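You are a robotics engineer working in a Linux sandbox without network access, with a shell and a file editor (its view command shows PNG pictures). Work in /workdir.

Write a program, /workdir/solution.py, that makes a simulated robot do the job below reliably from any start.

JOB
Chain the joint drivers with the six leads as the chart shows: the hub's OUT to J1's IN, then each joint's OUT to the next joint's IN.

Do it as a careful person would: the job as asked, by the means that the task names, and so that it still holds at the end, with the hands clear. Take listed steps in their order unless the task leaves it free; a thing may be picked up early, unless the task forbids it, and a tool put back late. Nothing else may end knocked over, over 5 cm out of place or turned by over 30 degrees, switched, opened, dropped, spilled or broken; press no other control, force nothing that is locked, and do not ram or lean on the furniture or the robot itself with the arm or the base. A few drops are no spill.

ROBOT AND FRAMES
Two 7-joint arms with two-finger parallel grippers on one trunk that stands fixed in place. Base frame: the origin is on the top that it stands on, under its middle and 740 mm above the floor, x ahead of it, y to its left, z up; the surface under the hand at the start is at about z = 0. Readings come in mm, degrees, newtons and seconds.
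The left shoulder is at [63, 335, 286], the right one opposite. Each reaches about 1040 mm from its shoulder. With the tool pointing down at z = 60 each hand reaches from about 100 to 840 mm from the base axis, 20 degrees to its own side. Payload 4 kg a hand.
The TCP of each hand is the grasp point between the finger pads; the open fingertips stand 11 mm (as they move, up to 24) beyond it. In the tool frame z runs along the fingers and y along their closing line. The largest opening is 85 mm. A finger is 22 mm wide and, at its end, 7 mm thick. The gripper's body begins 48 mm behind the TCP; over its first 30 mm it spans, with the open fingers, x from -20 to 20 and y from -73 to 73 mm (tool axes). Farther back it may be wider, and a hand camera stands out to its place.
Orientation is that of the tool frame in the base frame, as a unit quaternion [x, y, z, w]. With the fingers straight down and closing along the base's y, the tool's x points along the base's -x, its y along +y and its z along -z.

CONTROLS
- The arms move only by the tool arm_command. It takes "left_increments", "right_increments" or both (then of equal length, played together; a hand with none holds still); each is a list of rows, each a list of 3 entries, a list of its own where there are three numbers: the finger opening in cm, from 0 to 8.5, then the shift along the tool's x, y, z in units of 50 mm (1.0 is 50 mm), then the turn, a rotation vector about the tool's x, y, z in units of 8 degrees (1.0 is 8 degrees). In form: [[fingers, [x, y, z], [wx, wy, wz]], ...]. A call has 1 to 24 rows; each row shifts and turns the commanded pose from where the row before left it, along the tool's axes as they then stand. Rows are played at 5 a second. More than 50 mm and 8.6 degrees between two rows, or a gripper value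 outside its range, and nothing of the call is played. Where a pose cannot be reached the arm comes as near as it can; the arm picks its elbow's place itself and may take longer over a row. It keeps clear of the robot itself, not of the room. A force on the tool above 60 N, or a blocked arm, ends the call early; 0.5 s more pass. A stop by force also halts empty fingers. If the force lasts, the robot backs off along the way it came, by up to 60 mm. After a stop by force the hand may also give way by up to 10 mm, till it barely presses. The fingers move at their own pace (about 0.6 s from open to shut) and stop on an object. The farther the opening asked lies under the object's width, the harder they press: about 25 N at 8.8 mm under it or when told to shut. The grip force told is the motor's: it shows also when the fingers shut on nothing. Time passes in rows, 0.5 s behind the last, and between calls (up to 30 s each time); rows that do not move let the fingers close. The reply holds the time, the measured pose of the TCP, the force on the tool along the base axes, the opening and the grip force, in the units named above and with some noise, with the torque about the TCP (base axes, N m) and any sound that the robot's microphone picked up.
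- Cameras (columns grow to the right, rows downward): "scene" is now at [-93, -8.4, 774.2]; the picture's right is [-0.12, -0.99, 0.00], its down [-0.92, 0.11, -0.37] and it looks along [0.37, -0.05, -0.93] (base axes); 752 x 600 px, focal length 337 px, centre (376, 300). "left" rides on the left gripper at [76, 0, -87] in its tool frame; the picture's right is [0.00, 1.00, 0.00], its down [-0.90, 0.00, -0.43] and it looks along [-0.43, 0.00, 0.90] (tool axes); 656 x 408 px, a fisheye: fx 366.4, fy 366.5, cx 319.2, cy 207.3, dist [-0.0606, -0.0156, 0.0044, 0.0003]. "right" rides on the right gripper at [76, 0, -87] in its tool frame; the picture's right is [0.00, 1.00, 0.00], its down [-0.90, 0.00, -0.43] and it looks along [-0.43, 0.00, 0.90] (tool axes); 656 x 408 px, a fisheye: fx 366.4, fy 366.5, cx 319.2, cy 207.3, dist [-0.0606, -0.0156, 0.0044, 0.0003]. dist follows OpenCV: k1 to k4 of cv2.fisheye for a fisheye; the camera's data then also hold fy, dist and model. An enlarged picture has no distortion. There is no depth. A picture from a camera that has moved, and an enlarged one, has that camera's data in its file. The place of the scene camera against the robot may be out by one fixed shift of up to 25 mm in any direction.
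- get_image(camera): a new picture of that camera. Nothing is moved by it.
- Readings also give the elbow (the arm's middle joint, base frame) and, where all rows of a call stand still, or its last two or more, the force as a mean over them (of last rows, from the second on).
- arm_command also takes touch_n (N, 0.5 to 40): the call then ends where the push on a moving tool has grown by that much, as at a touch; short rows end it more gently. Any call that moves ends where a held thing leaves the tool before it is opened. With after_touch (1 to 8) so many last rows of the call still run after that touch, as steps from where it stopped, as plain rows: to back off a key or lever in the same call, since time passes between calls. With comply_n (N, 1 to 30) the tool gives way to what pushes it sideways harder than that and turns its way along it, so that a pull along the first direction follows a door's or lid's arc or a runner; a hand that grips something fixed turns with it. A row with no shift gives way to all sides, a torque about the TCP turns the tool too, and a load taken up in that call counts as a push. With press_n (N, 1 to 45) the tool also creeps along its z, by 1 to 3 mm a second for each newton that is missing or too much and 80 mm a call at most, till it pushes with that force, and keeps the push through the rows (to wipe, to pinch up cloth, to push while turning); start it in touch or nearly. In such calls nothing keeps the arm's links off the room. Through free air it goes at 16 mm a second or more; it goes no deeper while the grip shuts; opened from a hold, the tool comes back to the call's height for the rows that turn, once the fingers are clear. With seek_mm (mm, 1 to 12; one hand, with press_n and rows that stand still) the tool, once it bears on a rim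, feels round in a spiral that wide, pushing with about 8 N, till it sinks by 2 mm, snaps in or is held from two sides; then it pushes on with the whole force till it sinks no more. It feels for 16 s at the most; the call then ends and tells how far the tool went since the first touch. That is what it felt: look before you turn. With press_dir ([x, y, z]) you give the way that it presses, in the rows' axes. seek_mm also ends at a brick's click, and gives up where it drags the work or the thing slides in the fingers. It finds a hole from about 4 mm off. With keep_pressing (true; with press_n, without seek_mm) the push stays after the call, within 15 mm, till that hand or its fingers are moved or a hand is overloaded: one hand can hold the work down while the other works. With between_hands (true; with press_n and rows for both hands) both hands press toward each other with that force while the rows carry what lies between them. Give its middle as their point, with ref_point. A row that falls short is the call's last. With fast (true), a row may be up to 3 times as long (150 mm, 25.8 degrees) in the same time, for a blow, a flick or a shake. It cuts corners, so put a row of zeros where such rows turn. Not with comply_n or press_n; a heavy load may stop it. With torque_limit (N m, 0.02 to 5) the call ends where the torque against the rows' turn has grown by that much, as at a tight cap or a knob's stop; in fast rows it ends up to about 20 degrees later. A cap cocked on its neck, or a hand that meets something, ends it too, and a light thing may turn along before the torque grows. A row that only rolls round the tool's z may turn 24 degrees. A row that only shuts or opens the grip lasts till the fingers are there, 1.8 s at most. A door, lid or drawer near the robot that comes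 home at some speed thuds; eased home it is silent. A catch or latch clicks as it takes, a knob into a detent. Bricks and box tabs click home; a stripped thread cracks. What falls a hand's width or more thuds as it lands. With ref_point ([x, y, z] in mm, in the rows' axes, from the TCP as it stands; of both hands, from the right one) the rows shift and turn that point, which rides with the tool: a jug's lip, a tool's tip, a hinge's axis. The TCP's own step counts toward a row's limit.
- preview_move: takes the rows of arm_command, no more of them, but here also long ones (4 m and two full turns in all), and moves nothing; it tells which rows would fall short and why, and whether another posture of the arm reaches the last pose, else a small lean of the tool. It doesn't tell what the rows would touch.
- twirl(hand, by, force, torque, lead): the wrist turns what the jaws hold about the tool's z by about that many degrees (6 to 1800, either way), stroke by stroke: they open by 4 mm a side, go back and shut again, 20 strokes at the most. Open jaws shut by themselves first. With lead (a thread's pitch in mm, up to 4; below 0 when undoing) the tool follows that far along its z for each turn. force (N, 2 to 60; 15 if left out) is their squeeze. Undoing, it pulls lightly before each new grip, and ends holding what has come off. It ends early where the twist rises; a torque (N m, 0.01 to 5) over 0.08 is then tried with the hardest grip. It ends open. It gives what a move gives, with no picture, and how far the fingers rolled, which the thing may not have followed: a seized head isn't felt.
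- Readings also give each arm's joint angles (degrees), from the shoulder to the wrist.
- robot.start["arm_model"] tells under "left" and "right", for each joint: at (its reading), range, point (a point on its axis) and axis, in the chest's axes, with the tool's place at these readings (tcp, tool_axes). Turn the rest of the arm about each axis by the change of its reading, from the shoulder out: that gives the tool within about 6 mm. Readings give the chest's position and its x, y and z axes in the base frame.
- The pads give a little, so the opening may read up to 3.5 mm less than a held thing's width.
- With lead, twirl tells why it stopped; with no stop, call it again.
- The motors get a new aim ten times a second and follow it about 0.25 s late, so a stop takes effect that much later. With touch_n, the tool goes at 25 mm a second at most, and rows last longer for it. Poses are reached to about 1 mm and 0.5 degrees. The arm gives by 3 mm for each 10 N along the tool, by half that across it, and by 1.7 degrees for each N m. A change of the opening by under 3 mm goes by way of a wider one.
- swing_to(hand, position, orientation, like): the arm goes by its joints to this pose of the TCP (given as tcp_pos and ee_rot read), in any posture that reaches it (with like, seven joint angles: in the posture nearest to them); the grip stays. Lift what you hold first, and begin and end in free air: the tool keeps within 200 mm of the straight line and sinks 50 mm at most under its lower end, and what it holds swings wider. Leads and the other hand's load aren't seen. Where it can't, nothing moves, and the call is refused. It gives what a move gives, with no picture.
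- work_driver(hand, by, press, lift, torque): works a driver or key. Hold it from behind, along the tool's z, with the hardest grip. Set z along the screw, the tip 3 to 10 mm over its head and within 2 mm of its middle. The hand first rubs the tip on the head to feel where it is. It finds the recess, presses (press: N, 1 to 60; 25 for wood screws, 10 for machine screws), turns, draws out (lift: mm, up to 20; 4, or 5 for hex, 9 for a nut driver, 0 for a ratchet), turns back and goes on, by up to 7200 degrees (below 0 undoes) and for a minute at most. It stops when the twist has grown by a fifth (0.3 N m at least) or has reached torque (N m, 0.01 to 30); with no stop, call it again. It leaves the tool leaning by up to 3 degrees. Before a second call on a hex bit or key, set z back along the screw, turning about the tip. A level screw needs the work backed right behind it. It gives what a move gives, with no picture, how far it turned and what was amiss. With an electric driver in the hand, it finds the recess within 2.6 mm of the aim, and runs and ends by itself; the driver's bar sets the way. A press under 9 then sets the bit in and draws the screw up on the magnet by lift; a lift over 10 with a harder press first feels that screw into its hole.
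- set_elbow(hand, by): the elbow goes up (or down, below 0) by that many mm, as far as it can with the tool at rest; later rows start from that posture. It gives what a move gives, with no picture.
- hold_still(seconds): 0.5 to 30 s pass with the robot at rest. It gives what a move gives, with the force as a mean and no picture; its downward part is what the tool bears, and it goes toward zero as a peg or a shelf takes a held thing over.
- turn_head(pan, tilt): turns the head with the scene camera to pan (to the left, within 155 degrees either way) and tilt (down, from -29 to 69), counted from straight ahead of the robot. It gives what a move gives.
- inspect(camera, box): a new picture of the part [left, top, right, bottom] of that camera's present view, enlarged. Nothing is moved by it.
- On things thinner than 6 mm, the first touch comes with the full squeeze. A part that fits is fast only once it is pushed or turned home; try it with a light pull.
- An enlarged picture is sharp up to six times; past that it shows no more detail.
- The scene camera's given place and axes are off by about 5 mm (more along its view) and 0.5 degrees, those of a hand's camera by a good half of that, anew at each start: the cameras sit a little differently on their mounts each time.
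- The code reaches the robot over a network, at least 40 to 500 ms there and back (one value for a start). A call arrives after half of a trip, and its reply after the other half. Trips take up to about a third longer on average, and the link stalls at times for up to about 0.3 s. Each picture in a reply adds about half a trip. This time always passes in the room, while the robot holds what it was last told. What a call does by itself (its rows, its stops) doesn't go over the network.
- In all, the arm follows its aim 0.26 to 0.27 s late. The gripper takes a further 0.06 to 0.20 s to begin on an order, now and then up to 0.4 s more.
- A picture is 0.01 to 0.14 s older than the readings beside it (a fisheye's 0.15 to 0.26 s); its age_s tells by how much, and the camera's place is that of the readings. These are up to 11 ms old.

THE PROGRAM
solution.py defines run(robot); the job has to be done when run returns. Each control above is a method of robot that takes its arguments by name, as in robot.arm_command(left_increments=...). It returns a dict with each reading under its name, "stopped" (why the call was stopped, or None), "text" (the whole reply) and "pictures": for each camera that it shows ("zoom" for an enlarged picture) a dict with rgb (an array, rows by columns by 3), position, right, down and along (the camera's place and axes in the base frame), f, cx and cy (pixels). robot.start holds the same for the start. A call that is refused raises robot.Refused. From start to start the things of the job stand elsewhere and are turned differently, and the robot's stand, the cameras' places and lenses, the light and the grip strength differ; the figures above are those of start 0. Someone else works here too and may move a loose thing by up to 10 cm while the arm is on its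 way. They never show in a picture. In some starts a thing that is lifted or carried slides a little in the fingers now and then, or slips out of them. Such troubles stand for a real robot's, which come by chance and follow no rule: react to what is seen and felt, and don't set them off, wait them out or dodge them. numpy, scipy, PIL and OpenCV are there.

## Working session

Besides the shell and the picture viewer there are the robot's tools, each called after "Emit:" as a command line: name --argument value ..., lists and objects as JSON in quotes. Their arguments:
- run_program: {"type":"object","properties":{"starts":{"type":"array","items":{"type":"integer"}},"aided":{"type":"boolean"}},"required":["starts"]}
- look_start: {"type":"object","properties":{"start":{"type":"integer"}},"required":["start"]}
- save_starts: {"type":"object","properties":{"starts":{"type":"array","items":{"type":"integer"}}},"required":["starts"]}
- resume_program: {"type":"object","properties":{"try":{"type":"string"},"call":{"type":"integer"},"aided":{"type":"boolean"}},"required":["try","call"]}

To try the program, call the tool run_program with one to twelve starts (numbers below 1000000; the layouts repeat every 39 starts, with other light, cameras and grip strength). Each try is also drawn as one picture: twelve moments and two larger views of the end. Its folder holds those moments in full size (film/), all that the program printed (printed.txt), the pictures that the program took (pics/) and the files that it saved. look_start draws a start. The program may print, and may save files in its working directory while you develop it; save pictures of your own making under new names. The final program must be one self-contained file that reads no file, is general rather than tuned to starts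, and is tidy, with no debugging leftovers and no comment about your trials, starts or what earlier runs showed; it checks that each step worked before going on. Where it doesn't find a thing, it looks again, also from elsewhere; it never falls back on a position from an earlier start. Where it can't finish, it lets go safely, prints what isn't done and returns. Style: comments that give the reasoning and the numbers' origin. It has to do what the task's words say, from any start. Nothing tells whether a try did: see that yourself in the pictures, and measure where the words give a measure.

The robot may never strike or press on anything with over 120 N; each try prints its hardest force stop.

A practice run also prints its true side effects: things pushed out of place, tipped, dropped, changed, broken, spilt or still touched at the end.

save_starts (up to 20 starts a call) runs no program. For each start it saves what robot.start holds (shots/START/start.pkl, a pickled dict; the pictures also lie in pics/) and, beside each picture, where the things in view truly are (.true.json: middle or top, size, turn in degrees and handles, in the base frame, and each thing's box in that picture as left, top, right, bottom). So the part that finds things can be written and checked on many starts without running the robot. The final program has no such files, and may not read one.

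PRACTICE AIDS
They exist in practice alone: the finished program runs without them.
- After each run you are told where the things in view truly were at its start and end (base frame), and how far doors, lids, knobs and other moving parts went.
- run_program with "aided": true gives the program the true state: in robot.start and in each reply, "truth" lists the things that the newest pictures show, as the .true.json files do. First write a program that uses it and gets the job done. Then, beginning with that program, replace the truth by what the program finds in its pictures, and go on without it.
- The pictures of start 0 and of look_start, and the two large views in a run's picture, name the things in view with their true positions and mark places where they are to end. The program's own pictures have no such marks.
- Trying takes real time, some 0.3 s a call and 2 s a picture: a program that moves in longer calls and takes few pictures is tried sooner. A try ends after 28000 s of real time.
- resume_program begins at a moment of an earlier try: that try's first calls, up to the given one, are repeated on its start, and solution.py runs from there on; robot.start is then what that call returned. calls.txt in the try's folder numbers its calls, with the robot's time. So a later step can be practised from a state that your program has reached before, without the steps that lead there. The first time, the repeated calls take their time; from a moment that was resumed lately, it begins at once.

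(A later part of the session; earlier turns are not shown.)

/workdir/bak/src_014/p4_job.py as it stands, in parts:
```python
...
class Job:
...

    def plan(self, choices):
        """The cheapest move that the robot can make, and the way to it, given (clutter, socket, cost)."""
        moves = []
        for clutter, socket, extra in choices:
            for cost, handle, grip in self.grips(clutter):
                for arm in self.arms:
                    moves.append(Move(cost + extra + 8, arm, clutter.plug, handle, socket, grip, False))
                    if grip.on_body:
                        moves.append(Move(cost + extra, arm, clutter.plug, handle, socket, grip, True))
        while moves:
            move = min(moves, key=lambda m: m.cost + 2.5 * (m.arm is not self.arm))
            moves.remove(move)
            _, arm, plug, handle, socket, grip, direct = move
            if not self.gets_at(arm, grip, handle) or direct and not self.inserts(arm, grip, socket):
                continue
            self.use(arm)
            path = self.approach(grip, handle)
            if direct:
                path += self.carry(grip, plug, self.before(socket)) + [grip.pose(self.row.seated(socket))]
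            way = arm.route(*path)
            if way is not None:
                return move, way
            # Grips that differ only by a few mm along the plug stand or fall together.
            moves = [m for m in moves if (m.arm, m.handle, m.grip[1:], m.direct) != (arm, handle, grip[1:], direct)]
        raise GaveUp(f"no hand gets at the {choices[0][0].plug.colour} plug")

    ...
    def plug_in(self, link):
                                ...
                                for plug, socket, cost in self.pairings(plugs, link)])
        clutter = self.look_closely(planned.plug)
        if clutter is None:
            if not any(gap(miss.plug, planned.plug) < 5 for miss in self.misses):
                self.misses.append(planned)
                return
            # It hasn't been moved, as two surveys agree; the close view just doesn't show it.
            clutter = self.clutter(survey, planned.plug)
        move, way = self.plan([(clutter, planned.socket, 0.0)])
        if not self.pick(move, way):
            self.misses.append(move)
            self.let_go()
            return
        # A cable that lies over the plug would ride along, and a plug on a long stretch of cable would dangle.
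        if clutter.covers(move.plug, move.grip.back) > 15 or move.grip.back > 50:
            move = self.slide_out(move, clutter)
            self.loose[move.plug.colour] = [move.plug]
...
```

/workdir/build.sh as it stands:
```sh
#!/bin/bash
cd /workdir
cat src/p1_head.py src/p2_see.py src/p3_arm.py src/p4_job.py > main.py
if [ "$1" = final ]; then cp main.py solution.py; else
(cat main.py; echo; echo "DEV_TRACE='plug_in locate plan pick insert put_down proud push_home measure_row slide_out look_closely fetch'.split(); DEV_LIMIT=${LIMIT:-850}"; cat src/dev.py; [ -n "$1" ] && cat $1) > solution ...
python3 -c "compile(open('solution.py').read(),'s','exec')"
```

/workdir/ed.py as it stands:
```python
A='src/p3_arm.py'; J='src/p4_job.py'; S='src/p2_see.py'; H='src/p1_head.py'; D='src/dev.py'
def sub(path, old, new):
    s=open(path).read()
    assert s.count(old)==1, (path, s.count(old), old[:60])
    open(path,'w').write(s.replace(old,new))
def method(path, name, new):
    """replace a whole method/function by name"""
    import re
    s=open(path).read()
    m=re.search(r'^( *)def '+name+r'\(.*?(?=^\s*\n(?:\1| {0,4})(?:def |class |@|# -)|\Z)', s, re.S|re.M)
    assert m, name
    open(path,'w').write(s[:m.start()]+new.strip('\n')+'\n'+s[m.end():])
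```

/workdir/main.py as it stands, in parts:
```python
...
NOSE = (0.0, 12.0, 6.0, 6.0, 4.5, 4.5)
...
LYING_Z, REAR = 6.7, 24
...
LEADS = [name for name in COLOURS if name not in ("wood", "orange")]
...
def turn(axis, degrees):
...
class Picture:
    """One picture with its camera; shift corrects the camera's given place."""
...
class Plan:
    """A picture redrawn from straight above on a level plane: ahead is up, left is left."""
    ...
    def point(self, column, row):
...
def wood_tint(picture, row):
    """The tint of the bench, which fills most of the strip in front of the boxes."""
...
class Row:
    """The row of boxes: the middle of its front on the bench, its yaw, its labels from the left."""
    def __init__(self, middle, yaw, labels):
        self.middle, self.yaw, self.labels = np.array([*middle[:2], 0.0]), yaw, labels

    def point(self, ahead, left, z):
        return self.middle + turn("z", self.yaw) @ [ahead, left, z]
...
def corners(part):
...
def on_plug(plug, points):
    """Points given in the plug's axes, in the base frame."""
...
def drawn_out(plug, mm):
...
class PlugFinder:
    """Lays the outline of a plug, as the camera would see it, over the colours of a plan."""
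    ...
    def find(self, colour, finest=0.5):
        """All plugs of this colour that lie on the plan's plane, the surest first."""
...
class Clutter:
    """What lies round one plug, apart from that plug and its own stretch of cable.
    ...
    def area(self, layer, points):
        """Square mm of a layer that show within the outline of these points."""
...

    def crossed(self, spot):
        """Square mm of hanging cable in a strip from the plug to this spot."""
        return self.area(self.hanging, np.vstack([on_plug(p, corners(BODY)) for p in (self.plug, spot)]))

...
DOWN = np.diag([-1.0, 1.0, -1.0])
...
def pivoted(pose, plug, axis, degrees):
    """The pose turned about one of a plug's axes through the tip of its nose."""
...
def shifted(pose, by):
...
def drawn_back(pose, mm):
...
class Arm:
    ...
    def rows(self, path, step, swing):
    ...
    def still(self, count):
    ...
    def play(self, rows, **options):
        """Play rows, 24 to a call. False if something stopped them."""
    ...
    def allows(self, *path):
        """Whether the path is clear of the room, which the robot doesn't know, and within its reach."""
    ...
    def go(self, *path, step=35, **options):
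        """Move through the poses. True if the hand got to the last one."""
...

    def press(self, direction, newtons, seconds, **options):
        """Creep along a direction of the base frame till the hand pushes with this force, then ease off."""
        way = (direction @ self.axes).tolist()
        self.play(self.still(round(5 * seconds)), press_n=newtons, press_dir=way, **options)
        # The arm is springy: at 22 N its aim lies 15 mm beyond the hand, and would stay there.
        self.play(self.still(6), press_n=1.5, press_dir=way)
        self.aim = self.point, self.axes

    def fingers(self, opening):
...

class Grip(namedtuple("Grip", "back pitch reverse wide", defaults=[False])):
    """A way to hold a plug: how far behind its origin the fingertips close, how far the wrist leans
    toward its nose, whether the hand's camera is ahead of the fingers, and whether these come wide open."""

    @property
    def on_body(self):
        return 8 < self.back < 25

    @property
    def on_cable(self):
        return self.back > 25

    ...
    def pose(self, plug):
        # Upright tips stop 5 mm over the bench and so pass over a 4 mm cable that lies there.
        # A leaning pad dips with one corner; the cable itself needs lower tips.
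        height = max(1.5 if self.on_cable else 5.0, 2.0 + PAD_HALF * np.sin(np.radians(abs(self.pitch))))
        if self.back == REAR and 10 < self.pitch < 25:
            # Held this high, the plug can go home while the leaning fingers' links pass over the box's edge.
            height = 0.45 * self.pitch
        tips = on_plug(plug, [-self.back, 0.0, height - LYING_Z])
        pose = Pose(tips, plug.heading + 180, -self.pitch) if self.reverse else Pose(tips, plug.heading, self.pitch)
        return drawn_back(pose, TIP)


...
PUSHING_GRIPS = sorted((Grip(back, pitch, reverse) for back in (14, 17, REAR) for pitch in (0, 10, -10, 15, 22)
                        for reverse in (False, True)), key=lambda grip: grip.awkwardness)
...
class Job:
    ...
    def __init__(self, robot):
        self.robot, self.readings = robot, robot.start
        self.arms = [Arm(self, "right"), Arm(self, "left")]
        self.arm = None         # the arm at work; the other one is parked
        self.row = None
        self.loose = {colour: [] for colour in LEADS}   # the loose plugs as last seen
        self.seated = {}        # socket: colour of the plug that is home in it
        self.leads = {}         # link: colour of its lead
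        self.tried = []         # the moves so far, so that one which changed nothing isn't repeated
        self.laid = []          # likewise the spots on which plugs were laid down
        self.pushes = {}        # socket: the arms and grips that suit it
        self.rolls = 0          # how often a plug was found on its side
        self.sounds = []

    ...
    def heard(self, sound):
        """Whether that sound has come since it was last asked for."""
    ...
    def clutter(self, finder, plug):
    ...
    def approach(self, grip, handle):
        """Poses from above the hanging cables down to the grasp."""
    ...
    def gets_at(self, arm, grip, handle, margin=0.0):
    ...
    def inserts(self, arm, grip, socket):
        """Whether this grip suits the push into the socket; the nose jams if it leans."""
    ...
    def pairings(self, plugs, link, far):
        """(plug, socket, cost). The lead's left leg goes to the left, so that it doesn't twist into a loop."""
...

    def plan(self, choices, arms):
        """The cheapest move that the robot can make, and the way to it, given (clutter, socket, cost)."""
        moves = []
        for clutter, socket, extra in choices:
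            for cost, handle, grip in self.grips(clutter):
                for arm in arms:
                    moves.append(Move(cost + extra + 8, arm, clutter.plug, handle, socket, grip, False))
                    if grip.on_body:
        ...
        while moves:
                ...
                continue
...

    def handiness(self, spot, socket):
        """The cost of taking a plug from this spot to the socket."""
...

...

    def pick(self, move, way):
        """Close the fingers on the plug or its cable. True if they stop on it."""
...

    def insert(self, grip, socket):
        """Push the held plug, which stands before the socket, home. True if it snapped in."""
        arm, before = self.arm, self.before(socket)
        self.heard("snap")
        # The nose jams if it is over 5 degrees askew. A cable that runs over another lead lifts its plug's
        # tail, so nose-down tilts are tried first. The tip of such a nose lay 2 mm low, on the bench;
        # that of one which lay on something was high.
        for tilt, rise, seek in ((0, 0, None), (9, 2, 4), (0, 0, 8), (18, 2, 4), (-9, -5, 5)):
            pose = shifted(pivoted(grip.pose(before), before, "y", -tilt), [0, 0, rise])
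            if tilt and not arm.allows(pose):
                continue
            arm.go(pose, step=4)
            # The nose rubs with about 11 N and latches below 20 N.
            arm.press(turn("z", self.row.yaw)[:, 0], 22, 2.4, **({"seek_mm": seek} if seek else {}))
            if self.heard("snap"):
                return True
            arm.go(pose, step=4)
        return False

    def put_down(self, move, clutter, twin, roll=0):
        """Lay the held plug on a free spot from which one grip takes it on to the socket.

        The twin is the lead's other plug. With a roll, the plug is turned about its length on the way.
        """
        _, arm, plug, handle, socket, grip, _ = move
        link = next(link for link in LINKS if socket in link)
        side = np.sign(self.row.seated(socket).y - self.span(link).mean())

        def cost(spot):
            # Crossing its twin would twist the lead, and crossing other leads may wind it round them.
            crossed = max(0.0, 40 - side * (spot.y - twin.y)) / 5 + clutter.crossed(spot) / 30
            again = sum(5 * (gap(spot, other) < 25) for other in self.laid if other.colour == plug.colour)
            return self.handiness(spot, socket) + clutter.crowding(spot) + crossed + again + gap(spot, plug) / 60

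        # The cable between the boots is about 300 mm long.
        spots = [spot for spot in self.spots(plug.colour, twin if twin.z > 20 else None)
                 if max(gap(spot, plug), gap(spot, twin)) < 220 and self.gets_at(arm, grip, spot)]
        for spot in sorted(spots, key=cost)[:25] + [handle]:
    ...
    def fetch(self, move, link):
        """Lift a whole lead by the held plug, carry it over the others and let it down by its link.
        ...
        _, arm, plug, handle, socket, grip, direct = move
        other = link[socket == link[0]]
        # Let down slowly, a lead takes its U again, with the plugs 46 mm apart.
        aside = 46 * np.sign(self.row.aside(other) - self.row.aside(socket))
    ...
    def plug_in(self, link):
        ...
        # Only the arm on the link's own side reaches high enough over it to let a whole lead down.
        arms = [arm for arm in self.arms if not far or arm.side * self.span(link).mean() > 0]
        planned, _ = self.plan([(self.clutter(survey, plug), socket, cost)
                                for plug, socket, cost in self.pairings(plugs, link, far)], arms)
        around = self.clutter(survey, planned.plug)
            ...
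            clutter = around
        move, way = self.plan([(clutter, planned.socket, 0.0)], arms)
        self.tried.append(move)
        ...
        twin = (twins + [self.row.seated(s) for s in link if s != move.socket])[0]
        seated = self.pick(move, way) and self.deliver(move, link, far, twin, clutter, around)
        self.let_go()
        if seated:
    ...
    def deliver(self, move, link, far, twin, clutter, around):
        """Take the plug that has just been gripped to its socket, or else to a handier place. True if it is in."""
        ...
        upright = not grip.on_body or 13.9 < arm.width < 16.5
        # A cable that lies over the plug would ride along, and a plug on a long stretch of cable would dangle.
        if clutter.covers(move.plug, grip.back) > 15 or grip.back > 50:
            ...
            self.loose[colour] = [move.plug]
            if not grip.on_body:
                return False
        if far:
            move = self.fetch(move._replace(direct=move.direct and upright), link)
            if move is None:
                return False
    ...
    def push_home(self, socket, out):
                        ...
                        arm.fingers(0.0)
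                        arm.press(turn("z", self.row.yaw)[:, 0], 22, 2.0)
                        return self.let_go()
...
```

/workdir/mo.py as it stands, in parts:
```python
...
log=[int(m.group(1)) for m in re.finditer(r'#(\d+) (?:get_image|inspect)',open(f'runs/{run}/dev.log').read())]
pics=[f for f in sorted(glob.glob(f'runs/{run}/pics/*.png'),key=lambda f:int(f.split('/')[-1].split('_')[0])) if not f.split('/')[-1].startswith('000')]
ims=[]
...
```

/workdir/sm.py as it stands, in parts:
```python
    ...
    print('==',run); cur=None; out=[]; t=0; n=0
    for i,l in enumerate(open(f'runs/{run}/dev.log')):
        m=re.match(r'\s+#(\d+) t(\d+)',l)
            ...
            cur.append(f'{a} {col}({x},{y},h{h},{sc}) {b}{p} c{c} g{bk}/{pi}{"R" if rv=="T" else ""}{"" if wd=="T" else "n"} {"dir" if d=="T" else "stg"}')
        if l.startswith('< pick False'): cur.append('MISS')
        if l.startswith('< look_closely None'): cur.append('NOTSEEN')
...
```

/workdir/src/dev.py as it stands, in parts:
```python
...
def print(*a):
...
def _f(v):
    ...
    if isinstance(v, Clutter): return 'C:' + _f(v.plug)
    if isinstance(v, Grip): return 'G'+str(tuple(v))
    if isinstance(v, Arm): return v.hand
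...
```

Emit:
run_program --starts '[0]'

```text
start 0: the program ran to its end; ended at 532 s after 274 calls; force stops 0; side effects: none; picture: runs/024_start0/film.png
truly, at the start (base frame, mm): red lead middle [40.0, 149.0, 6.0]; red plug middle [115.0, 219.0, 7.0], turned -66.0 degrees; red plug middle [147.0, 184.0, 7.0], turned -61.0 degrees; white lead middle [47.0, 111.0, 3.0]; white plug middle [157.0, 106.0, 7.0], turned -106.0 degrees; white plug middle [138.0, 59.0, 7.0], turned -99.0 degrees; blue lead middle [95.0, -31.0, 3.0]; blue plug middle [199.0, -1.0, 7.0], turned -88.0 degrees; blue plug middle [201.0, -53.0, 7.0], turned -88.0 degrees; yellow lead middle [74.0, -109.0, 3.0]; yellow plug middle [181.0, -95.0, 7.0], turned -97.0 degrees; yellow plug middle [175.0, -147.0, 7.0], turned -97.0 degrees; green lead middle [122.0, -219.0, 3.0]; green plug middle [228.0, -199.0, 7.0], turned -94.0 degrees; green plug middle [225.0, -251.0, 7.0], turned -94.0 degrees; purple lead middle [123.0, -362.0, 3.0]
truly, at the end (base frame, mm): red lead middle [40.0, 149.0, 6.0]; red plug middle [115.0, 219.0, 7.0], turned -66.0 degrees; red plug middle [147.0, 184.0, 7.0], turned -61.0 degrees; white lead middle [47.0, 111.0, 3.0]; white plug middle [157.0, 106.0, 7.0], turned -106.0 degrees; white plug middle [138.0, 59.0, 7.0], turned -99.0 degrees; blue lead middle [95.0, -31.0, 3.0]; blue plug middle [199.0, -1.0, 7.0], turned -88.0 degrees; blue plug middle [201.0, -53.0, 7.0], turned -88.0 degrees; yellow lead middle [109.0, -169.0, 4.0]; yellow plug middle [192.0, -91.0, 7.0], turned -63.0 degrees; yellow plug middle [225.0, -190.0, 7.0], turned -90.0 degrees; green lead middle [115.0, -228.0, 3.0]; green plug middle [213.0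, -228.0, 7.0], turned -108.0 degrees; green plug middle [225.0, -251.0, 7.0], turned -94.0 degrees; purple lead middle [123.0, -362.0, 3.0]
own edge 5.5
  descent True [-0.7 -1.3  0.1]
  width 15.1
own edge -8
  descent False [ 0.4 -0.6  8.3]
  seek [-4.5  1.7  7.9] None
  width 24.0
  descent True [-0.1  0.5 -0.4]
  width 15.0
neighbour 24 22.6
  descent False [1.5 0.8 8.4]
  seek [6.2 0.4 7.4] None
  width 7.6
  descent False [ 0.9 -0.9  8.6]
  seek [-2.8 -0.7  6.7] None
  width 8.1
neighbour 21 21.9
  descent False [0.8 0.3 8.3]
  seek [1.4 2.4 2.5] stopped in row 5 (left hand): it sank and bears again, or is held from two sides; the comm
  width 15.1
  descent False [-2.2 -0.4  2.7]
  seek [-7.3  2.3 -4.4] stopped in row 5 (left hand): it sank and bears again, or is held from two sides; the comm
  width 15.1
neighbour 18 18.4
  descent False [1.9 1.5 7.8]
  seek [-1.7  4.   2.3] stopped in row 5 (left hand): it sank and bears again, or is held from two sides; the comm
  width 15.5
  descent False [-0.1  0.2  2.4]
  seek [-4.3  3.9 -4.5] stopped in row 5 (left hand): it sank and bears again, or is held from two sides; the comm
  width 15.1
```

```bash
cd /workdir/runs/024_start0; python3 -c "
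import cv2,numpy as np
im=[cv2.resize(cv2.imread(f's{i}.png'),(360,360)) for i in range(8)]
cv2.imwrite('/workdir/tmp/m.png',np.vstack([np.hstack(im[:4]),np.hstack(im[4:])]))"; grep -A3 seek_mm dev.log | cut -c1-330 | head -30
```

```text
   #77 t160 arm_c l {'press_n': 6, 'seek_mm': 5} [ 166.2 -150.    36.4] F [ 0.8 -1.1  5.1] w 23.5 q [ 74  44  -5  97   6  39 104]  the left tool went since the first touch: [-5.1, 2.6, -0.6]
PRINT   seek [-4.5  1.7  7.9] None
   #78 t162 arm_c l  [ 166.3 -148.1   33.7] F [ 2.1  6.2 17.1] w 26.2 q [ 74  44  -5  97   6  40 104]  
   #79 t163 arm_c l  [ 166.3 -148.1   33.7] F [-0.3  6.9 16.9] w 26.2 q [ 74  44  -5  97   6  40 104]  
--
   #128 t258 arm_c l {'press_n': 6, 'seek_mm': 5} [ 231.3 -177.3   35.9] F [-1.4  1.   6.7] w 21.9 q [ 68  48  -4  88   4  44 103]  the left tool went since the first touch: [4.9, 0.3, -0.8]
PRINT   seek [6.2 0.4 7.4] None
   #129 t260 arm_c l  [ 232.  -180.2   32.9] F [-1.3 -1.3  9.7] w 24.8 q [ 69  48  -4  87   4  44 103]  
   #130 t261 arm_c l  [ 232.  -180.3   32.8] F [-1.9 -0.2 10.8] w 25.1 q [ 68  48  -4  87   4  44 103]  
--
   #155 t317 arm_c l {'press_n': 6, 'seek_mm': 5} [ 224.  -179.    35.2] F [ 3.  -0.5  6.2] w 22.6 q [69 48 -5 87  5 44 99]  the left tool went since the first touch: [-3.9, 0.7, -1.8]
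PRINT   seek [-2.8 -0.7  6.7] None
   #156 t318 arm_c l  [ 224.3 -182.6   33. ] F [ 3.2 -3.4 11.2] w 24.5 q [69 48 -5 87  5 44 99]  
   #157 t319 arm_c l  [ 224.3 -182.8   32.9] F [ 3.3 -3.  10.3] w 24.5 q [69 48 -5 87  5 44 99]  
--
   #184 t374 arm_c l {'press_n': 6, 'seek_mm': 5} [ 218.2 -177.6   31. ] F [-0.6  0.1  0.8] w 21.7 q [69 48 -6 88  5 44 98] stopped in row 5 (left hand): it sank and bears again, or is held from two sides; the commanded pose is now the measured one the left tool went since the first touch: [0.7, 3.3, -5.8] / stopped in row 5 (le
PRINT   seek [1.4 2.4 2.5] stopped in row 5 (left hand): it sank and bears again, or is held from two sides; the comm
   #185 t375 arm_c l  [ 218.5 -178.4   30.8] F [0.  1.8 5.5] w 21.7 q [69 48 -6 88  5 43 98]  
   #186 t376 arm_c l  [ 218.5 -178.4   30.7] F [0.2 2.8 4.9] w 21.4 q [69 48 -6 88  5 43 98]  
--
   #217 t429 arm_c l {'press_n': 6, 'seek_mm': 5} [ 210.7 -178.9   24.1] F [ 0.4 -0.3  1.9] w 22.2 q [70 49 -6 88  6 44 95] stopped in row 5 (left hand): it sank and bears again, or is held from two sides; the commanded pose is now the measured one the left tool went since the first touch: [-5.0, 2.5, -7.0] / stopped in row 5 (l
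PRINT   seek [-7.3  2.3 -4.4] stopped in row 5 (left hand): it sank and bears again, or is held from two sides; the comm
   #218 t430 arm_c l  [ 211.8 -178.9   28.7] F [0.3 0.6 0.1] w 22.6 q [70 49 -6 88  6 44 95]  
   #219 t432 arm_c l  [ 211.8 -178.9   28.7] F [ 0.4  0.  -0.4] w 15.1 q [70 49 -6 88  6 44 95]  
--
   #239 t469 arm_c l {'press_n': 6, 'seek_mm': 5} [ 220.8 -191.2   30.8] F [0.1 0.8 0.4] w 22.6 q [ 68  50  -8  86   8  45 104] stopped in row 5 (left hand): it sank and bears again, or is held from two sides; the commanded pose is now the measured one the left tool went since the first touch: [-3.3, 3.3, -5.6] / stopped in row 
PRINT   seek [-1.7  4.   2.3] stopped in row 5 (left hand): it sank and bears again, or is held from two sides; the comm
   #240 t470 arm_c l  [ 220.6 -191.3   30.7] F [1.4 0.5 3.6] w 22.6 q [ 68  49  -8  86   8  44 103]  
   #241 t471 arm_c l  [ 220.5 -191.4   30.7] F [0.9 0.8 2.3] w 22.6 q [ 68  49  -8  86   8  44 103]  
--
```

View /workdir/tmp/m.png

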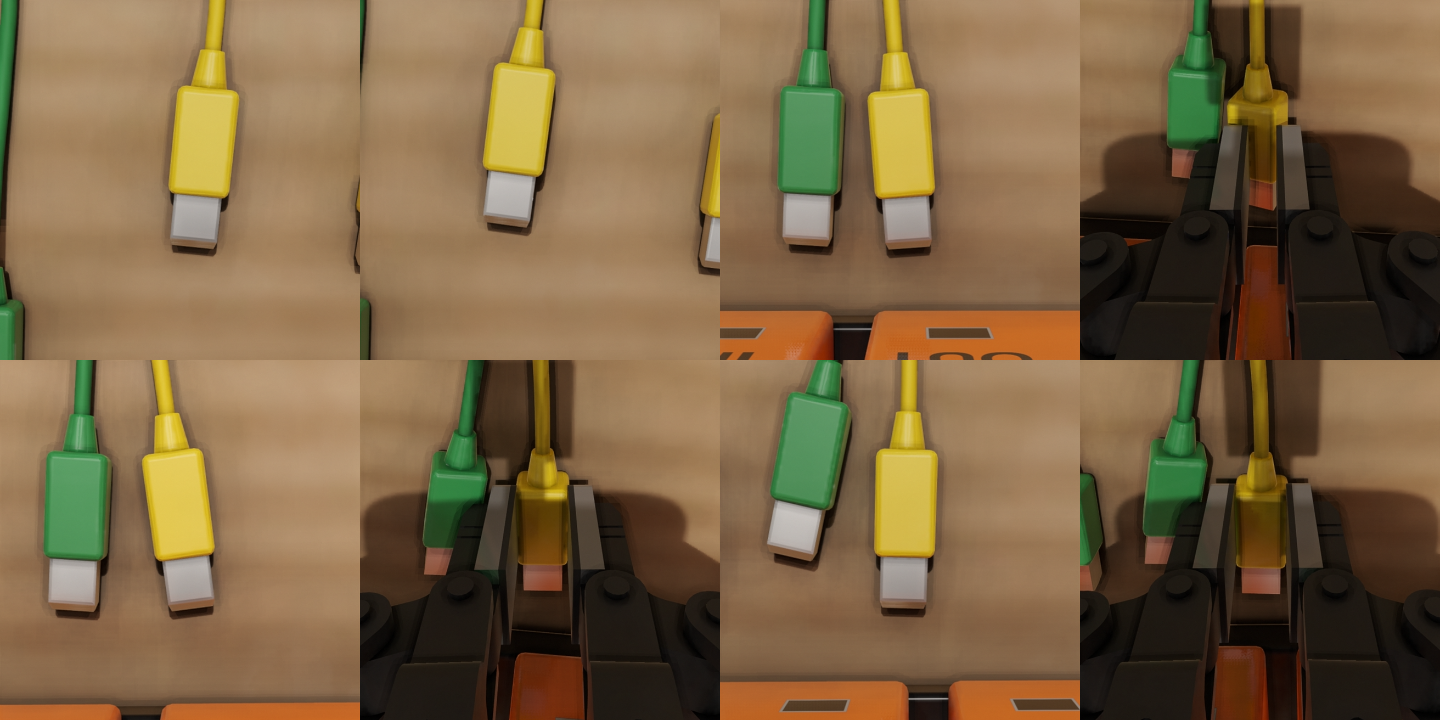

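```bash
cd /workdir && cat tmp/t_far.py; ./build.sh final; python3 tmp/t_far.py; python3 sm.py 020_start0,020_start5,020_start25,020_start36,020_start4,020_start31 | grep -E "==|red"
```

```text
import pickle,sys
sys.path.insert(0,'.')
from main import *
st=pickle.load(open('shots/0/start.pkl','rb'))
class R: start=st
for face,m in ((268,-60),(268,-110),(218,-60),(218,-110),(218,-10),(268,-10)):
    job=Job(R); job.row=Row((face,m),0,"HUB J2 J1 J4 J3 J6 J5".split())
    print('face',face,'m',m)
    for s in (('J5','OUT'),('J5','IN'),('J6','IN'),('HUB','OUT')):
        print('  ',s,[a.hand[0]+':'+' '.join(f'{p}{"R" if r else ""}' for r in (0,1) for p in (-20,-15,-10,-5,0,5,10,15,22,25,30,40) if any(job.inserts(a,Grip(b,p,bool(r)),s) for b in (14,24))) for a in job.arms])
face 268 m -60
   ('J5', 'OUT') ['r:15 22 15R 22R', 'l:-5 0 5 10 15 -10R -5R 0R 5R 10R 15R']
   ('J5', 'IN') ['r:15 22 15R 22R', 'l:-10 -5 0 5 10 15 22 -10R -5R 0R 5R 10R 15R 22R']
   ('J6', 'IN') ['r:10 15 22 10R 15R 22R', 'l:-20 -15 -10 -5 0 5 10 15 22 -20R -15R -10R -5R 0R 5R 10R 15R 22R']
   ('HUB', 'OUT') ['r:-20 -15 -10 -5 0 5 10 15 22 -20R -15R -10R -5R 0R 5R 10R 15R 22R', 'l:5 10 15 22 5R 10R 15R 22R']
face 268 m -110
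   ('J5', 'OUT') ['r:15 22 15R 22R', 'l:']
   ('J5', 'IN') ['r:15 22 15R 22R', 'l:-5 0 5 10 -10R -5R 0R 5R 10R']
   ('J6', 'IN') ['r:15 22 15R 22R', 'l:-15 -10 -5 0 5 10 15 22 -15R -10R -5R 0R 5R 10R 15R 22R']
   ('HUB', 'OUT') ['r:-20 -15 -10 -5 0 5 10 15 22 -20R -15R -10R -5R 0R 5R 10R 15R 22R', 'l:-5 0 5 10 15 22 -5R 0R 5R 10R 15R 22R']
face 218 m -60
   ('J5', 'OUT') ['r:', 'l:15 22 0R 5R 10R 15R 22R']
   ('J5', 'IN') ['r:', 'l:15 22 0R 5R 10R 15R 22R']
   ('J6', 'IN') ['r:22 22R', 'l:-20 -15 -10 -5 0 5 10 15 22 -20R -15R -10R -5R 0R 5R 10R 15R 22R']
   ('HUB', 'OUT') ['r:-20 -15 -10 -5 0 5 10 15 22 -20R -15R -10R -5R 0R 5R 10R 15R 22R', 'l:15 22 15R 22R']
face 218 m -110
   ('J5', 'OUT') ['r:22 22R', 'l:']
   ('J5', 'IN') ['r:', 'l:15 0R 5R 10R 15R']
   ('J6', 'IN') ['r:22 22R', 'l:5 10 15 22 -5R 0R 5R 10R 15R 22R']
   ('HUB', 'OUT') ['r:-20 -15 -10 -5 0 5 10 15 22 -20R -15R -10R -5R 0R 5R 10R 15R 22R', 'l:5 10 15 22 5R 10R 15R 22R']
face 218 m -10
   ('J5', 'OUT') ['r:22 22R', 'l:15 22 0R 5R 10R 15R 22R']
   ('J5', 'IN') ['r:22 22R', 'l:-5 0 5 10 15 22 -5R 0R 5R 10R 15R 22R']
   ('J6', 'IN') ['r:10 15 22 10R 15R 22R', 'l:-20 -15 -10 -5 0 5 10 15 22 -20R -15R -10R -5R 0R 5R 10R 15R 22R']
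   ('HUB', 'OUT') ['r:-5 0 5 10 15 22 -5R 0R 5R 10R 15R 22R', 'l:22 22R']
face 268 m -10
   ('J5', 'OUT') ['r:15 22 15R 22R', 'l:-10 -5 0 5 10 15 22 -10R -5R 0R 5R 10R 15R 22R']
   ('J5', 'IN') ['r:15 22 15R 22R', 'l:-20 -15 -10 -5 0 5 10 15 22 -20R -15R -10R -5R 0R 5R 10R 15R 22R']
   ('J6', 'IN') ['r:0 5 10 15 22 0R 5R 10R 15R 22R', 'l:-20 -15 -10 -5 0 5 10 15 22 -20R -15R -10R -5R 0R 5R 10R 15R 22R']
   ('HUB', 'OUT') ['r:-20 -15 -10 -5 0 5 10 15 22 -20R -15R -10R -5R 0R 5R 10R 15R 22R', 'l:10 15 22 10R 15R 22R']
== 020_start0
10 L456 #292 t543 ~ ~ r red(149,185,h7,0.88) J5O c11.6 g20/-10n stg slide(114,181) FETCH touch#329
11 L512 #333 t648 ~ ~ l red(183,-235,h-3,0.88) J5O c12.0 g-12/0 stg put
12 L553 #360 t702 l red(127,-219,h12,0.88) J5O c4.0 g20/0R dir slide(99,-198) ROLL touch#395
13 L606 #397 t766 l red(166,-211,h25,0.87) J5O c17.9 g75/22 stg slide(100,-187)
14 L638 #415 t802 l red(111,-212,h16,0.94) J5O c4.5 g17/10R dir slide(92,-217) in
15 L708 #466 t879 l red(185,-177,h38,0.92) J6I c0.0 g14/0 dir in ~ ~ ~
== 020_start5
11 L535 #357 t516 ~ ~ r red(131,181,h20,0.86) J5O c12.9 g20/-20n stg FETCH
12 L575 #384 t562 r red(131,180,h20,0.85) J5O c14.2 g45/0 stg FETCH
13 L629 #424 t640 ~ ~ l red(124,-216,h52,0.92) J5O c17.2 g45/30 stg touch#452 slide(104,-218)
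14 L673 #454 t682 l red(121,-217,h51,0.91) J5O c20.2 g24/10Rn dir slide(101,-217) ROLL
15 L726 #491 t739 l red(160,-203,h21,0.93) J5O c6.5 g14/0Rn dir in
16 L780 #528 t797 l red(216,-260,h74,0.74) J6I c24.8 g135/15Rn stg MISS
17 L817 #554 t834 ~ ~ ~ ~ l red(222,-260,h62,0.47) J6I c36.9 g105/10Rn stg MISS
18 L865 #590 t905 l red(208,-254,h78,0.58) J6I c24.0 g-12/0 stg put
19 L902 #613 t945 l red(210,-234,h51,0.81) J6I c0.0 g14/0 dir seek in ~ ~ ~
== 020_start25
11 L647 #469 t531 ~ ~ r red(144,177,h-29,0.81) J5O c9.7 g24/0 stg slide(127,187) FETCH touch#519
12 L714 #521 t627 ~ ~ l red(224,-243,h20,0.47) J5O c12.0 g14/0 dir ROLL
13 L762 #555 t678 l red(88,-172,h94,0.91) J5O c9.0 g14/10 stg ROLL
14 L851 #630 t745 l red(215,-221,h-5,0.93) J5O c0.0 g14/0 dir in
15 L905 #667 t793 l red(135,-85,h74,0.56) J6I c12.0 g14/0 dir ROLL
16 L945 #694 t837 l red(234,-228,h23,0.72) J6I c2.7 g24/0 dir seek in PUSH ~ ~ ~
== 020_start36
13 L594 #386 t700 ~ ~ r red(182,155,h-6,0.87) J5O c10.5 g14/10n stg FETCH touch#418
14 L641 #420 t793 ~ ~ l red(188,-243,h11,0.70) J5O c12.0 g3/0 stg put
15 L677 #442 t839 l red(210,-236,h12,0.90) J5O c0.0 g14/0 dir seek in
16 L723 #471 t891 l red(131,-148,h39,0.91) J6I c14.2 g45/0 stg slide(100,-163)
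17 L776 #511 t943 l red(71,-151,h85,0.95) J6I c0.0 g14/0 dir in ~ ~ ~
== 020_start4
12 L599 #407 t490 ~ ~ r red(168,268,h-23,0.88) J6I c5.0 g20/10R dir FETCH in
13 L667 #457 t595 ~ ~ l red(112,-183,h-34,0.86) J5O c17.2 g85/10 stg slide(116,-163)
14 L701 #478 t632 l red(103,-179,h-48,0.87) J5O c18.8 g85/15 stg slide(118,-166)
15 L736 #499 t660 l red(100,-177,h-56,0.89) J5O c19.9 g95/22 stg slide(65,-175)
16 L768 #517 t685 l red(103,-152,h-26,0.91) J5O c12.0 g-12/0 stg put
17 L801 #536 t714 l red(77,-255,h-43,0.95) J5O c10.0 g14/-20 stg put
18 L838 #559 t748 l red(102,-225,h-16,0.94) J5O c15.2 g45/-10 stg put
19 L945 #652 t790 l red(102,-237,h-22,0.94) J5O c15.6 g65/0 stg slide(71,-198)
20 L1010 #703 t826 l red(55,-242,h-49,0.95) J5O c9.0 g14/-10 stg put
21 L1047 #726 t860 l red(76,-257,h-43,0.95) J5O c16.2 g45/-10 stg put touch#751
22 L1088 #753 t899 l red(158,-204,h-5,0.93) J5O c1.8 g17/10 dir in ~ ~ ~
== 020_start31
13 L599 #395 t681 ~ ~ r red(203,237,h23,0.55) J6I c14.2 g45/0 stg slide(168,236)
14 L635 #418 t727 r red(170,245,h31,0.90) J6I c1.5 g17/10 dir FETCH in ~ ~
15 L699 #463 t828 l red(129,-209,h-5,0.89) J5O c10.7 g24/-10 stg slide(94,-206) put
16 L753 #502 t868 l red(210,-237,h-3,0.90) J5O c0.1 g14/0 dir in ~ ~ ~
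```

```bash
cd /workdir && cat > tmp/e21.py <<'EOF'
from ed import *
sub(A, '''    def press(self, direction, newtons, seconds, **options):
        """Creep along a direction of the base frame till the hand pushes with this force, then ease off."""
        way = (direction @ self.axes).tolist()
        self.play(self.still(round(5 * seconds)), press_n=newtons, press_dir=way, **options)
''', '''    def press(self, direction, newtons, seconds, path=(), **options):
        """Creep along a direction of the base frame till the hand pushes with this force, then ease off.

        The push is kept up while the hand goes through the path.
        """
        way = (direction @ self.axes).tolist()
        self.play(self.still(round(5 * seconds)) + self.rows(path, 4, 2), press_n=newtons, press_dir=way, **options)
''')
sub(A, '''class Grip(namedtuple("Grip", "back pitch reverse wide", defaults=[False])):
    """A way to hold a plug: how far behind its origin the fingertips close, how far the wrist leans
    toward its nose, whether the hand's camera is ahead of the fingers, and whether these come wide open."""
''', '''class Grip(namedtuple("Grip", "back pitch reverse wide high", defaults=[False, 0.0])):
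    """A way to hold a plug.

    back: how far behind its origin the fingertips close. pitch: how far the wrist leans toward its nose.
    reverse: whether the hand's camera is ahead of the fingers. wide: whether these come wide open.
    high: by how much they were kept from coming all the way down.
    """
''')
sub(A, "tips = on_plug(plug, [-self.back, 0.0, height - LYING_Z])", "tips = on_plug(plug, [-self.back, 0.0, height + self.high - LYING_Z])")
sub(S, '''    def crossed(self, spot):''', '''    def fringed(self):
        """Whether another lead shows right beside the plug's body, as it does if the plug lies on another one."""
        return self.area(self.loose, on_plug(self.plug, corners((-24, 4, 13, 13, 0, 0)))) > 30

    def crossed(self, spot):''')
method(J, 'pick', '''
    def pick(self, move, way, clutter):
        """Close the fingers on the plug or its cable. Returns the move as it then stands, or None if they miss."""
        arm, grip = move.arm, move.grip
        above, _, grasp = self.approach(grip, move.handle)
        arm.opening = grip.opening
        if not arm.go(*way, above):
            return None
        # If it lies on another plug, fingers that came all the way down would take both.
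        if grip.on_body and clutter.fringed() and arm.go(drawn_back(grasp, 14), step=5, touch_n=6):
            arm.fingers(9.0)
            if arm.width > 12:
                arm.fingers(0.0)
                return move._replace(direct=False)
            arm.fingers(grip.opening)
        if not arm.go(grasp, step=5, touch_n=6):
            if 5 < arm.point[2] - grasp.point[2] < 10 and not grip.on_cable:
                # A fingertip stands on a plug. Feeling round for the gap shifts that plug, and maybe this one.
                arm.press(DOWN[:, 2], 6, 1.0, seek_mm=5)
                arm.go(grasp, step=5, touch_n=6)
                move = move._replace(direct=False)
            high = arm.point[2] - grasp.point[2]
            if high > (3 if grip.on_cable else 5):
                return None
            move = move._replace(grip=grip._replace(high=high), direct=move.direct and high < 3.5)
        arm.fingers(0.0)
        # The body measures 13 by 15 mm and 19.6 across its corners. One cable reads 3 mm, two read over 6.
        return move if (1.0 < arm.width < 4.8 if grip.on_cable else 8.0 < arm.width < 20.5) else None
''')
method(J, 'insert', '''
    def insert(self, grip, socket):
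        """Push the held plug, which stands before the socket, home. True if it snapped in."""
        arm, before = self.arm, self.before(socket)
        self.heard("snap")
        # A cable that runs over another lead lifts its plug's tail, so a nose that points down is allowed for
        # first. The tip of such a nose lay 2 mm low, on the bench; that of one which lay on something was high.
        for tilt, rise, seek in ((0, 0, None), (0, 2, 4), (9, 0, 8), (-9, -5, 5)):
            pose = pivoted(grip.pose(before), before, "y", -tilt)
            pose = shifted(pose if not tilt or arm.allows(pose) else grip.pose(before), [0, 0, rise])
            arm.go(pose, step=4)
            # The nose rubs with about 11 N and latches below 20 N.
            arm.press(self.row.ahead, 22, 2.4, **({"seek_mm": seek} if seek else {}))
            # The nose meets the box after 5 mm.
            entered = (arm.point - pose.point) @ self.row.ahead > 9
            if self.heard("snap") or entered and self.ease_in(socket):
                return True
            arm.go(pose, step=4)
            if entered:
                break
        return False

    def ease_in(self, socket):
        """Free a nose that has wedged part way in, as one does that is over 5 degrees askew. True if it snaps."""
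        arm, mouth = self.arm, drawn_out(self.row.seated(socket), NOSE[1])
        # Rocked the one way, the plug lines up; rocked the other way, the socket turns it in the pads.
        for angle in (-11, 11):
            rocked = (pivoted(arm.pose, mouth, "y", share * angle) for share in (1, 0.5))
            pose = next(filter(arm.allows, rocked), None)
            if pose is not None:
                arm.press(self.row.ahead, 24, 0.8, [pose, arm.pose])
                if self.heard("snap"):
                    return True
        # At this force it creeps in the pads, which leaves it free to line up.
        arm.press(self.row.ahead, 38, 1.6)
        return self.heard("snap")
''')
sub(J, 'arm.press(turn("z", self.row.yaw)[:, 0], 22, 2.0)', 'arm.press(self.row.ahead, 22, 2.0)')
sub(S, '''        self.middle, self.yaw, self.labels = np.array([*middle[:2], 0.0]), yaw, labels
''', '''        self.middle, self.yaw, self.labels = np.array([*middle[:2], 0.0]), yaw, labels
        self.ahead = turn("z", yaw)[:, 0]
''')
sub(J, '''        seated = self.pick(move, way) and self.deliver(move, link, far, twin, clutter, around)
''', '''        move = self.pick(move, way, clutter)
        seated = move is not None and self.deliver(move, link, far, twin, clutter, around)
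''')
EOF
python3 tmp/e21.py 2>&1 || PYTHONPATH=. python3 tmp/e21.py; ./build.sh final; ls tmp/*.py | head -60; ls runs/020_start21/pics | sed -n 1,12p; cat runs/020_start21/pics/385_left.json
```

```text
tmp/col.py
tmp/e21.py
tmp/exp_map.py
tmp/l.py
tmp/lay.py
tmp/mont.py
tmp/rowpos.py
tmp/t_assign.py
tmp/t_cal.py
tmp/t_clut.py
tmp/t_col.py
tmp/t_det.py
tmp/t_far.py
tmp/t_gl.py
tmp/t_row.py
tmp/t_row2.py
tmp/t_sieve.py
tmp/t_sieve2.py
tmp/x_dangle.py
tmp/x_drag.py
tmp/x_jam.py
tmp/x_prev.py
tmp/x_seek.py
tmp/x_spread.py
000_left.json
000_left.png
000_right.json
000_right.png
000_scene.json
000_scene.png
011_scene.json
011_scene.png
012_zoom.json
012_zoom.png
017_right.json
017_right.png
{"position": [110.1, -79.3, 319.4], "right": [-0.0027, 1.0, -0.0072], "down": [0.9834, 0.004, 0.1817], "along": [0.1818, -0.0066, -0.9834], "f": 366.4, "cx": 319.2, "cy": 207.3, "fy": 366.5, "dist": [-0.0606, -0.0156, 0.0044, 0.0003], "model": "fisheye", "age_s": 0.253}
```

```bash
cd /workdir && grep -c "def ease_in" src/p4_job.py && cat > tmp/e22.py <<'EOF'
from ed import *
sub(J, '''        self.row = None
''', '''        self.hands = self.arms  # the arms that may take the present lead from where it lies
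        self.row = None
''')
sub(J, 'def plan(self, choices, arms):', 'def plan(self, choices):')
sub(J, '''                for arm in arms:
                    moves''', '''                for arm in self.hands:
                    moves''')
method(J, 'handiness', '''
    def pushing_grips(self, socket):
        """(arm, grip) for the ways to push the present lead into the socket, the easiest first."""
        if socket not in self.pushes:
            self.pushes[socket] = [(arm, grip) for grip in PUSHING_GRIPS for arm in self.arms
                                   if self.inserts(arm, grip, socket)]
        return [(arm, grip) for arm, grip in self.pushes[socket] if arm in self.hands]

    def handiness(self, spot, socket):
        """The cost of taking a plug from this spot to the socket."""
        # The margin allows for the plug springing back a little when it is let go.
        return next((grip.awkwardness for arm, grip in self.pushing_grips(socket)
                     if self.gets_at(arm, grip, spot, 12)), 25)
''')
sub(J, '''        other = link[socket == link[0]]
''', '''        other, self.hands = link[socket == link[0]], self.arms
''')
sub(J, '''        arms = [arm for arm in self.arms if not far or''', '''        self.hands = [arm for arm in self.arms if not far or''')
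sub(J, 'self.pairings(plugs, link, far)], arms)', 'self.pairings(plugs, link, far)])')
sub(J, 'self.plan([(clutter, planned.socket, 0.0)], arms)', 'self.plan([(clutter, planned.socket, 0.0)])')
sub(J, '''        # A cable that lies over the plug would ride along''', '''        direct = move.direct and upright
        # A far lead that is merely dropped by its link lies in a heap, so a few moves are spent on getting a grip
        # that goes right on into the socket.
        rather_wait = (far and not direct and self.pushing_grips(move.socket)
                       and sum(other.plug.colour == colour for other in self.tried) <= 3)
        # A cable that lies over the plug would ride along''')
sub(J, '''            if not grip.on_body:
                return False
        if far:
            move = self.fetch(move._replace(direct=move.direct and upright), link)
''', '''            if not grip.on_body or rather_wait:
                return False
        if far and not rather_wait:
            move = self.fetch(move._replace(direct=direct), link)
''')
sub(J, '> 16:', '> 24:')
sub(D, "if isinstance(v, Grip): return 'G'+str(tuple(v))", "if isinstance(v, Grip): return 'G'+str(tuple(v[:4]))+(f'+{v.high:.1f}' if v.high else '')")
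sub('build.sh', "look_closely fetch'", "look_closely fetch ease_in'")
sub('sm.py', "if l.startswith('< pick False'): cur.append('MISS')", "if l.startswith(('< pick False','< pick None')): cur.append('MISS')\n        if l.startswith('< pick M') and ')+' in l: cur.append('high'+re.search(r'\\)(\\+\\S+)',l).group(1))\n        if l.startswith('< pick M') and d=='T' and l.strip().endswith('False)'): cur.append('->stg')\n        if l.startswith('< ease_in'): cur.append('EASE' if 'True' in l else 'EASE-FAIL')")
EOF
python3 tmp/e22.py && ./build.sh final && cat > tmp/t_fr.py <<'EOF'
import sys,json,glob,re
sys.path.insert(0,'.')
from main import *
def load(f):
    d=json.load(open(f[:-4]+'.json')); d['rgb']=cv2.imread(f)[:,:,::-1].copy(); return Picture(d)
for run in sys.argv[1:]:
    lines=open(f'runs/{run}/dev.log').read().split('\n')
    m=re.search(r'ROW Row\(\[ *(\S+) +(\S+).*?\],(\S+)\)','\n'.join(lines)); row=Row((float(m[1]),float(m[2])),float(m[3]),"HUB J2 J1 J4 J3 J6 J5".split())
    pics=[f for f in sorted(glob.glob(f'runs/{run}/pics/*.png'),key=lambda f:int(f.split('/')[-1].split('_')[0])) if not f.split('/')[-1].startswith('000')]
    k=-1; out=[]
    for l in lines:
        if re.search(r'#\d+ (get_image|inspect)',l): k+=1
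        m=re.match(r'< look_closely C:(\w+)\((\S+?),(\S+?),',l)
        if m:
            col=[c for c in LEADS if c.startswith(m[1])][0]; x,y=float(m[2]),float(m[3])
            pic=load(pics[k]); f=PlugFinder(Plan(pic,(x-30,y,LYING_Z),(240,300),0.7),wood_tint(pic,row))
            ps=f.find(col,0.25)
            if not ps: continue
            p=min(ps,key=lambda p:np.hypot(p.x-x,p.y-y)); c=Clutter(f,p,{})
            out.append(f"{m[1][0]}{c.area(c.loose, on_plug(p, corners((-24, 4, 13, 13, 0, 0)))):.0f}")
    print(run,*out)
EOF
python3 tmp/t_fr.py 020_start21 020_start9 020_start4 020_start0 020_start25
```

```text
1
020_start21 w0 w0 w0 w0 w0 b0 b0 b0 b0 b0 b202 b7 b0 b0 b0 b0 b35 b46 b44 b51 b51
020_start9 w0 w0 b0 b31 b32 b27 b0 y0 y0 y0 g0 g0 p0 p0 r106 r0 r0 r0 r0 r0 r0 r0 r0 r0
020_start4 w0 w0 b0 b0 y0 y0 g0 g0 p0 p0 p0 p0 r0 r86 r135 r123 r7 r0 r0 r0 r0 r0 r0
020_start0 w0 w0 b0 b0 y0 y0 g0 g0 p0 p0 r2 r0 r42 r8 r0 r0
020_start25 w0 w0 b0 b0 y0 y0 g0 g0 p0 p0 p0 r4 r0 r0 r0 r0 r0
```

```bash
cd /workdir && cat > tmp/e23.py <<'EOF'
from ed import *
sub(S, '''    def fringed(self):
        """Whether another lead shows right beside the plug's body, as it does if the plug lies on another one."""
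        return self.area(self.loose, on_plug(self.plug, corners((-24, 4, 13, 13, 0, 0)))) > 30

''', '')
sub(J, 'def pick(self, move, way, clutter):', 'def pick(self, move, way):')
sub(J, 'self.pick(move, way, clutter)', 'self.pick(move, way)')
sub(J, '''        # If it lies on another plug, fingers that came all the way down would take both.
        if grip.on_body and clutter.fringed() and arm.go(drawn_back(grasp, 14), step=5, touch_n=6):
''', '''        # A plug that has been laid down may lie on another one and hide it; fingers low down would take both.
        laid = any(spot.colour == move.plug.colour for spot in self.laid)
        if laid and grip.on_body and arm.go(shifted(grasp, [0, 0, 15]), step=5, touch_n=6):
''')
EOF
python3 tmp/e23.py && LIMIT=1300 ./build.sh
```

```text
(no output)
```

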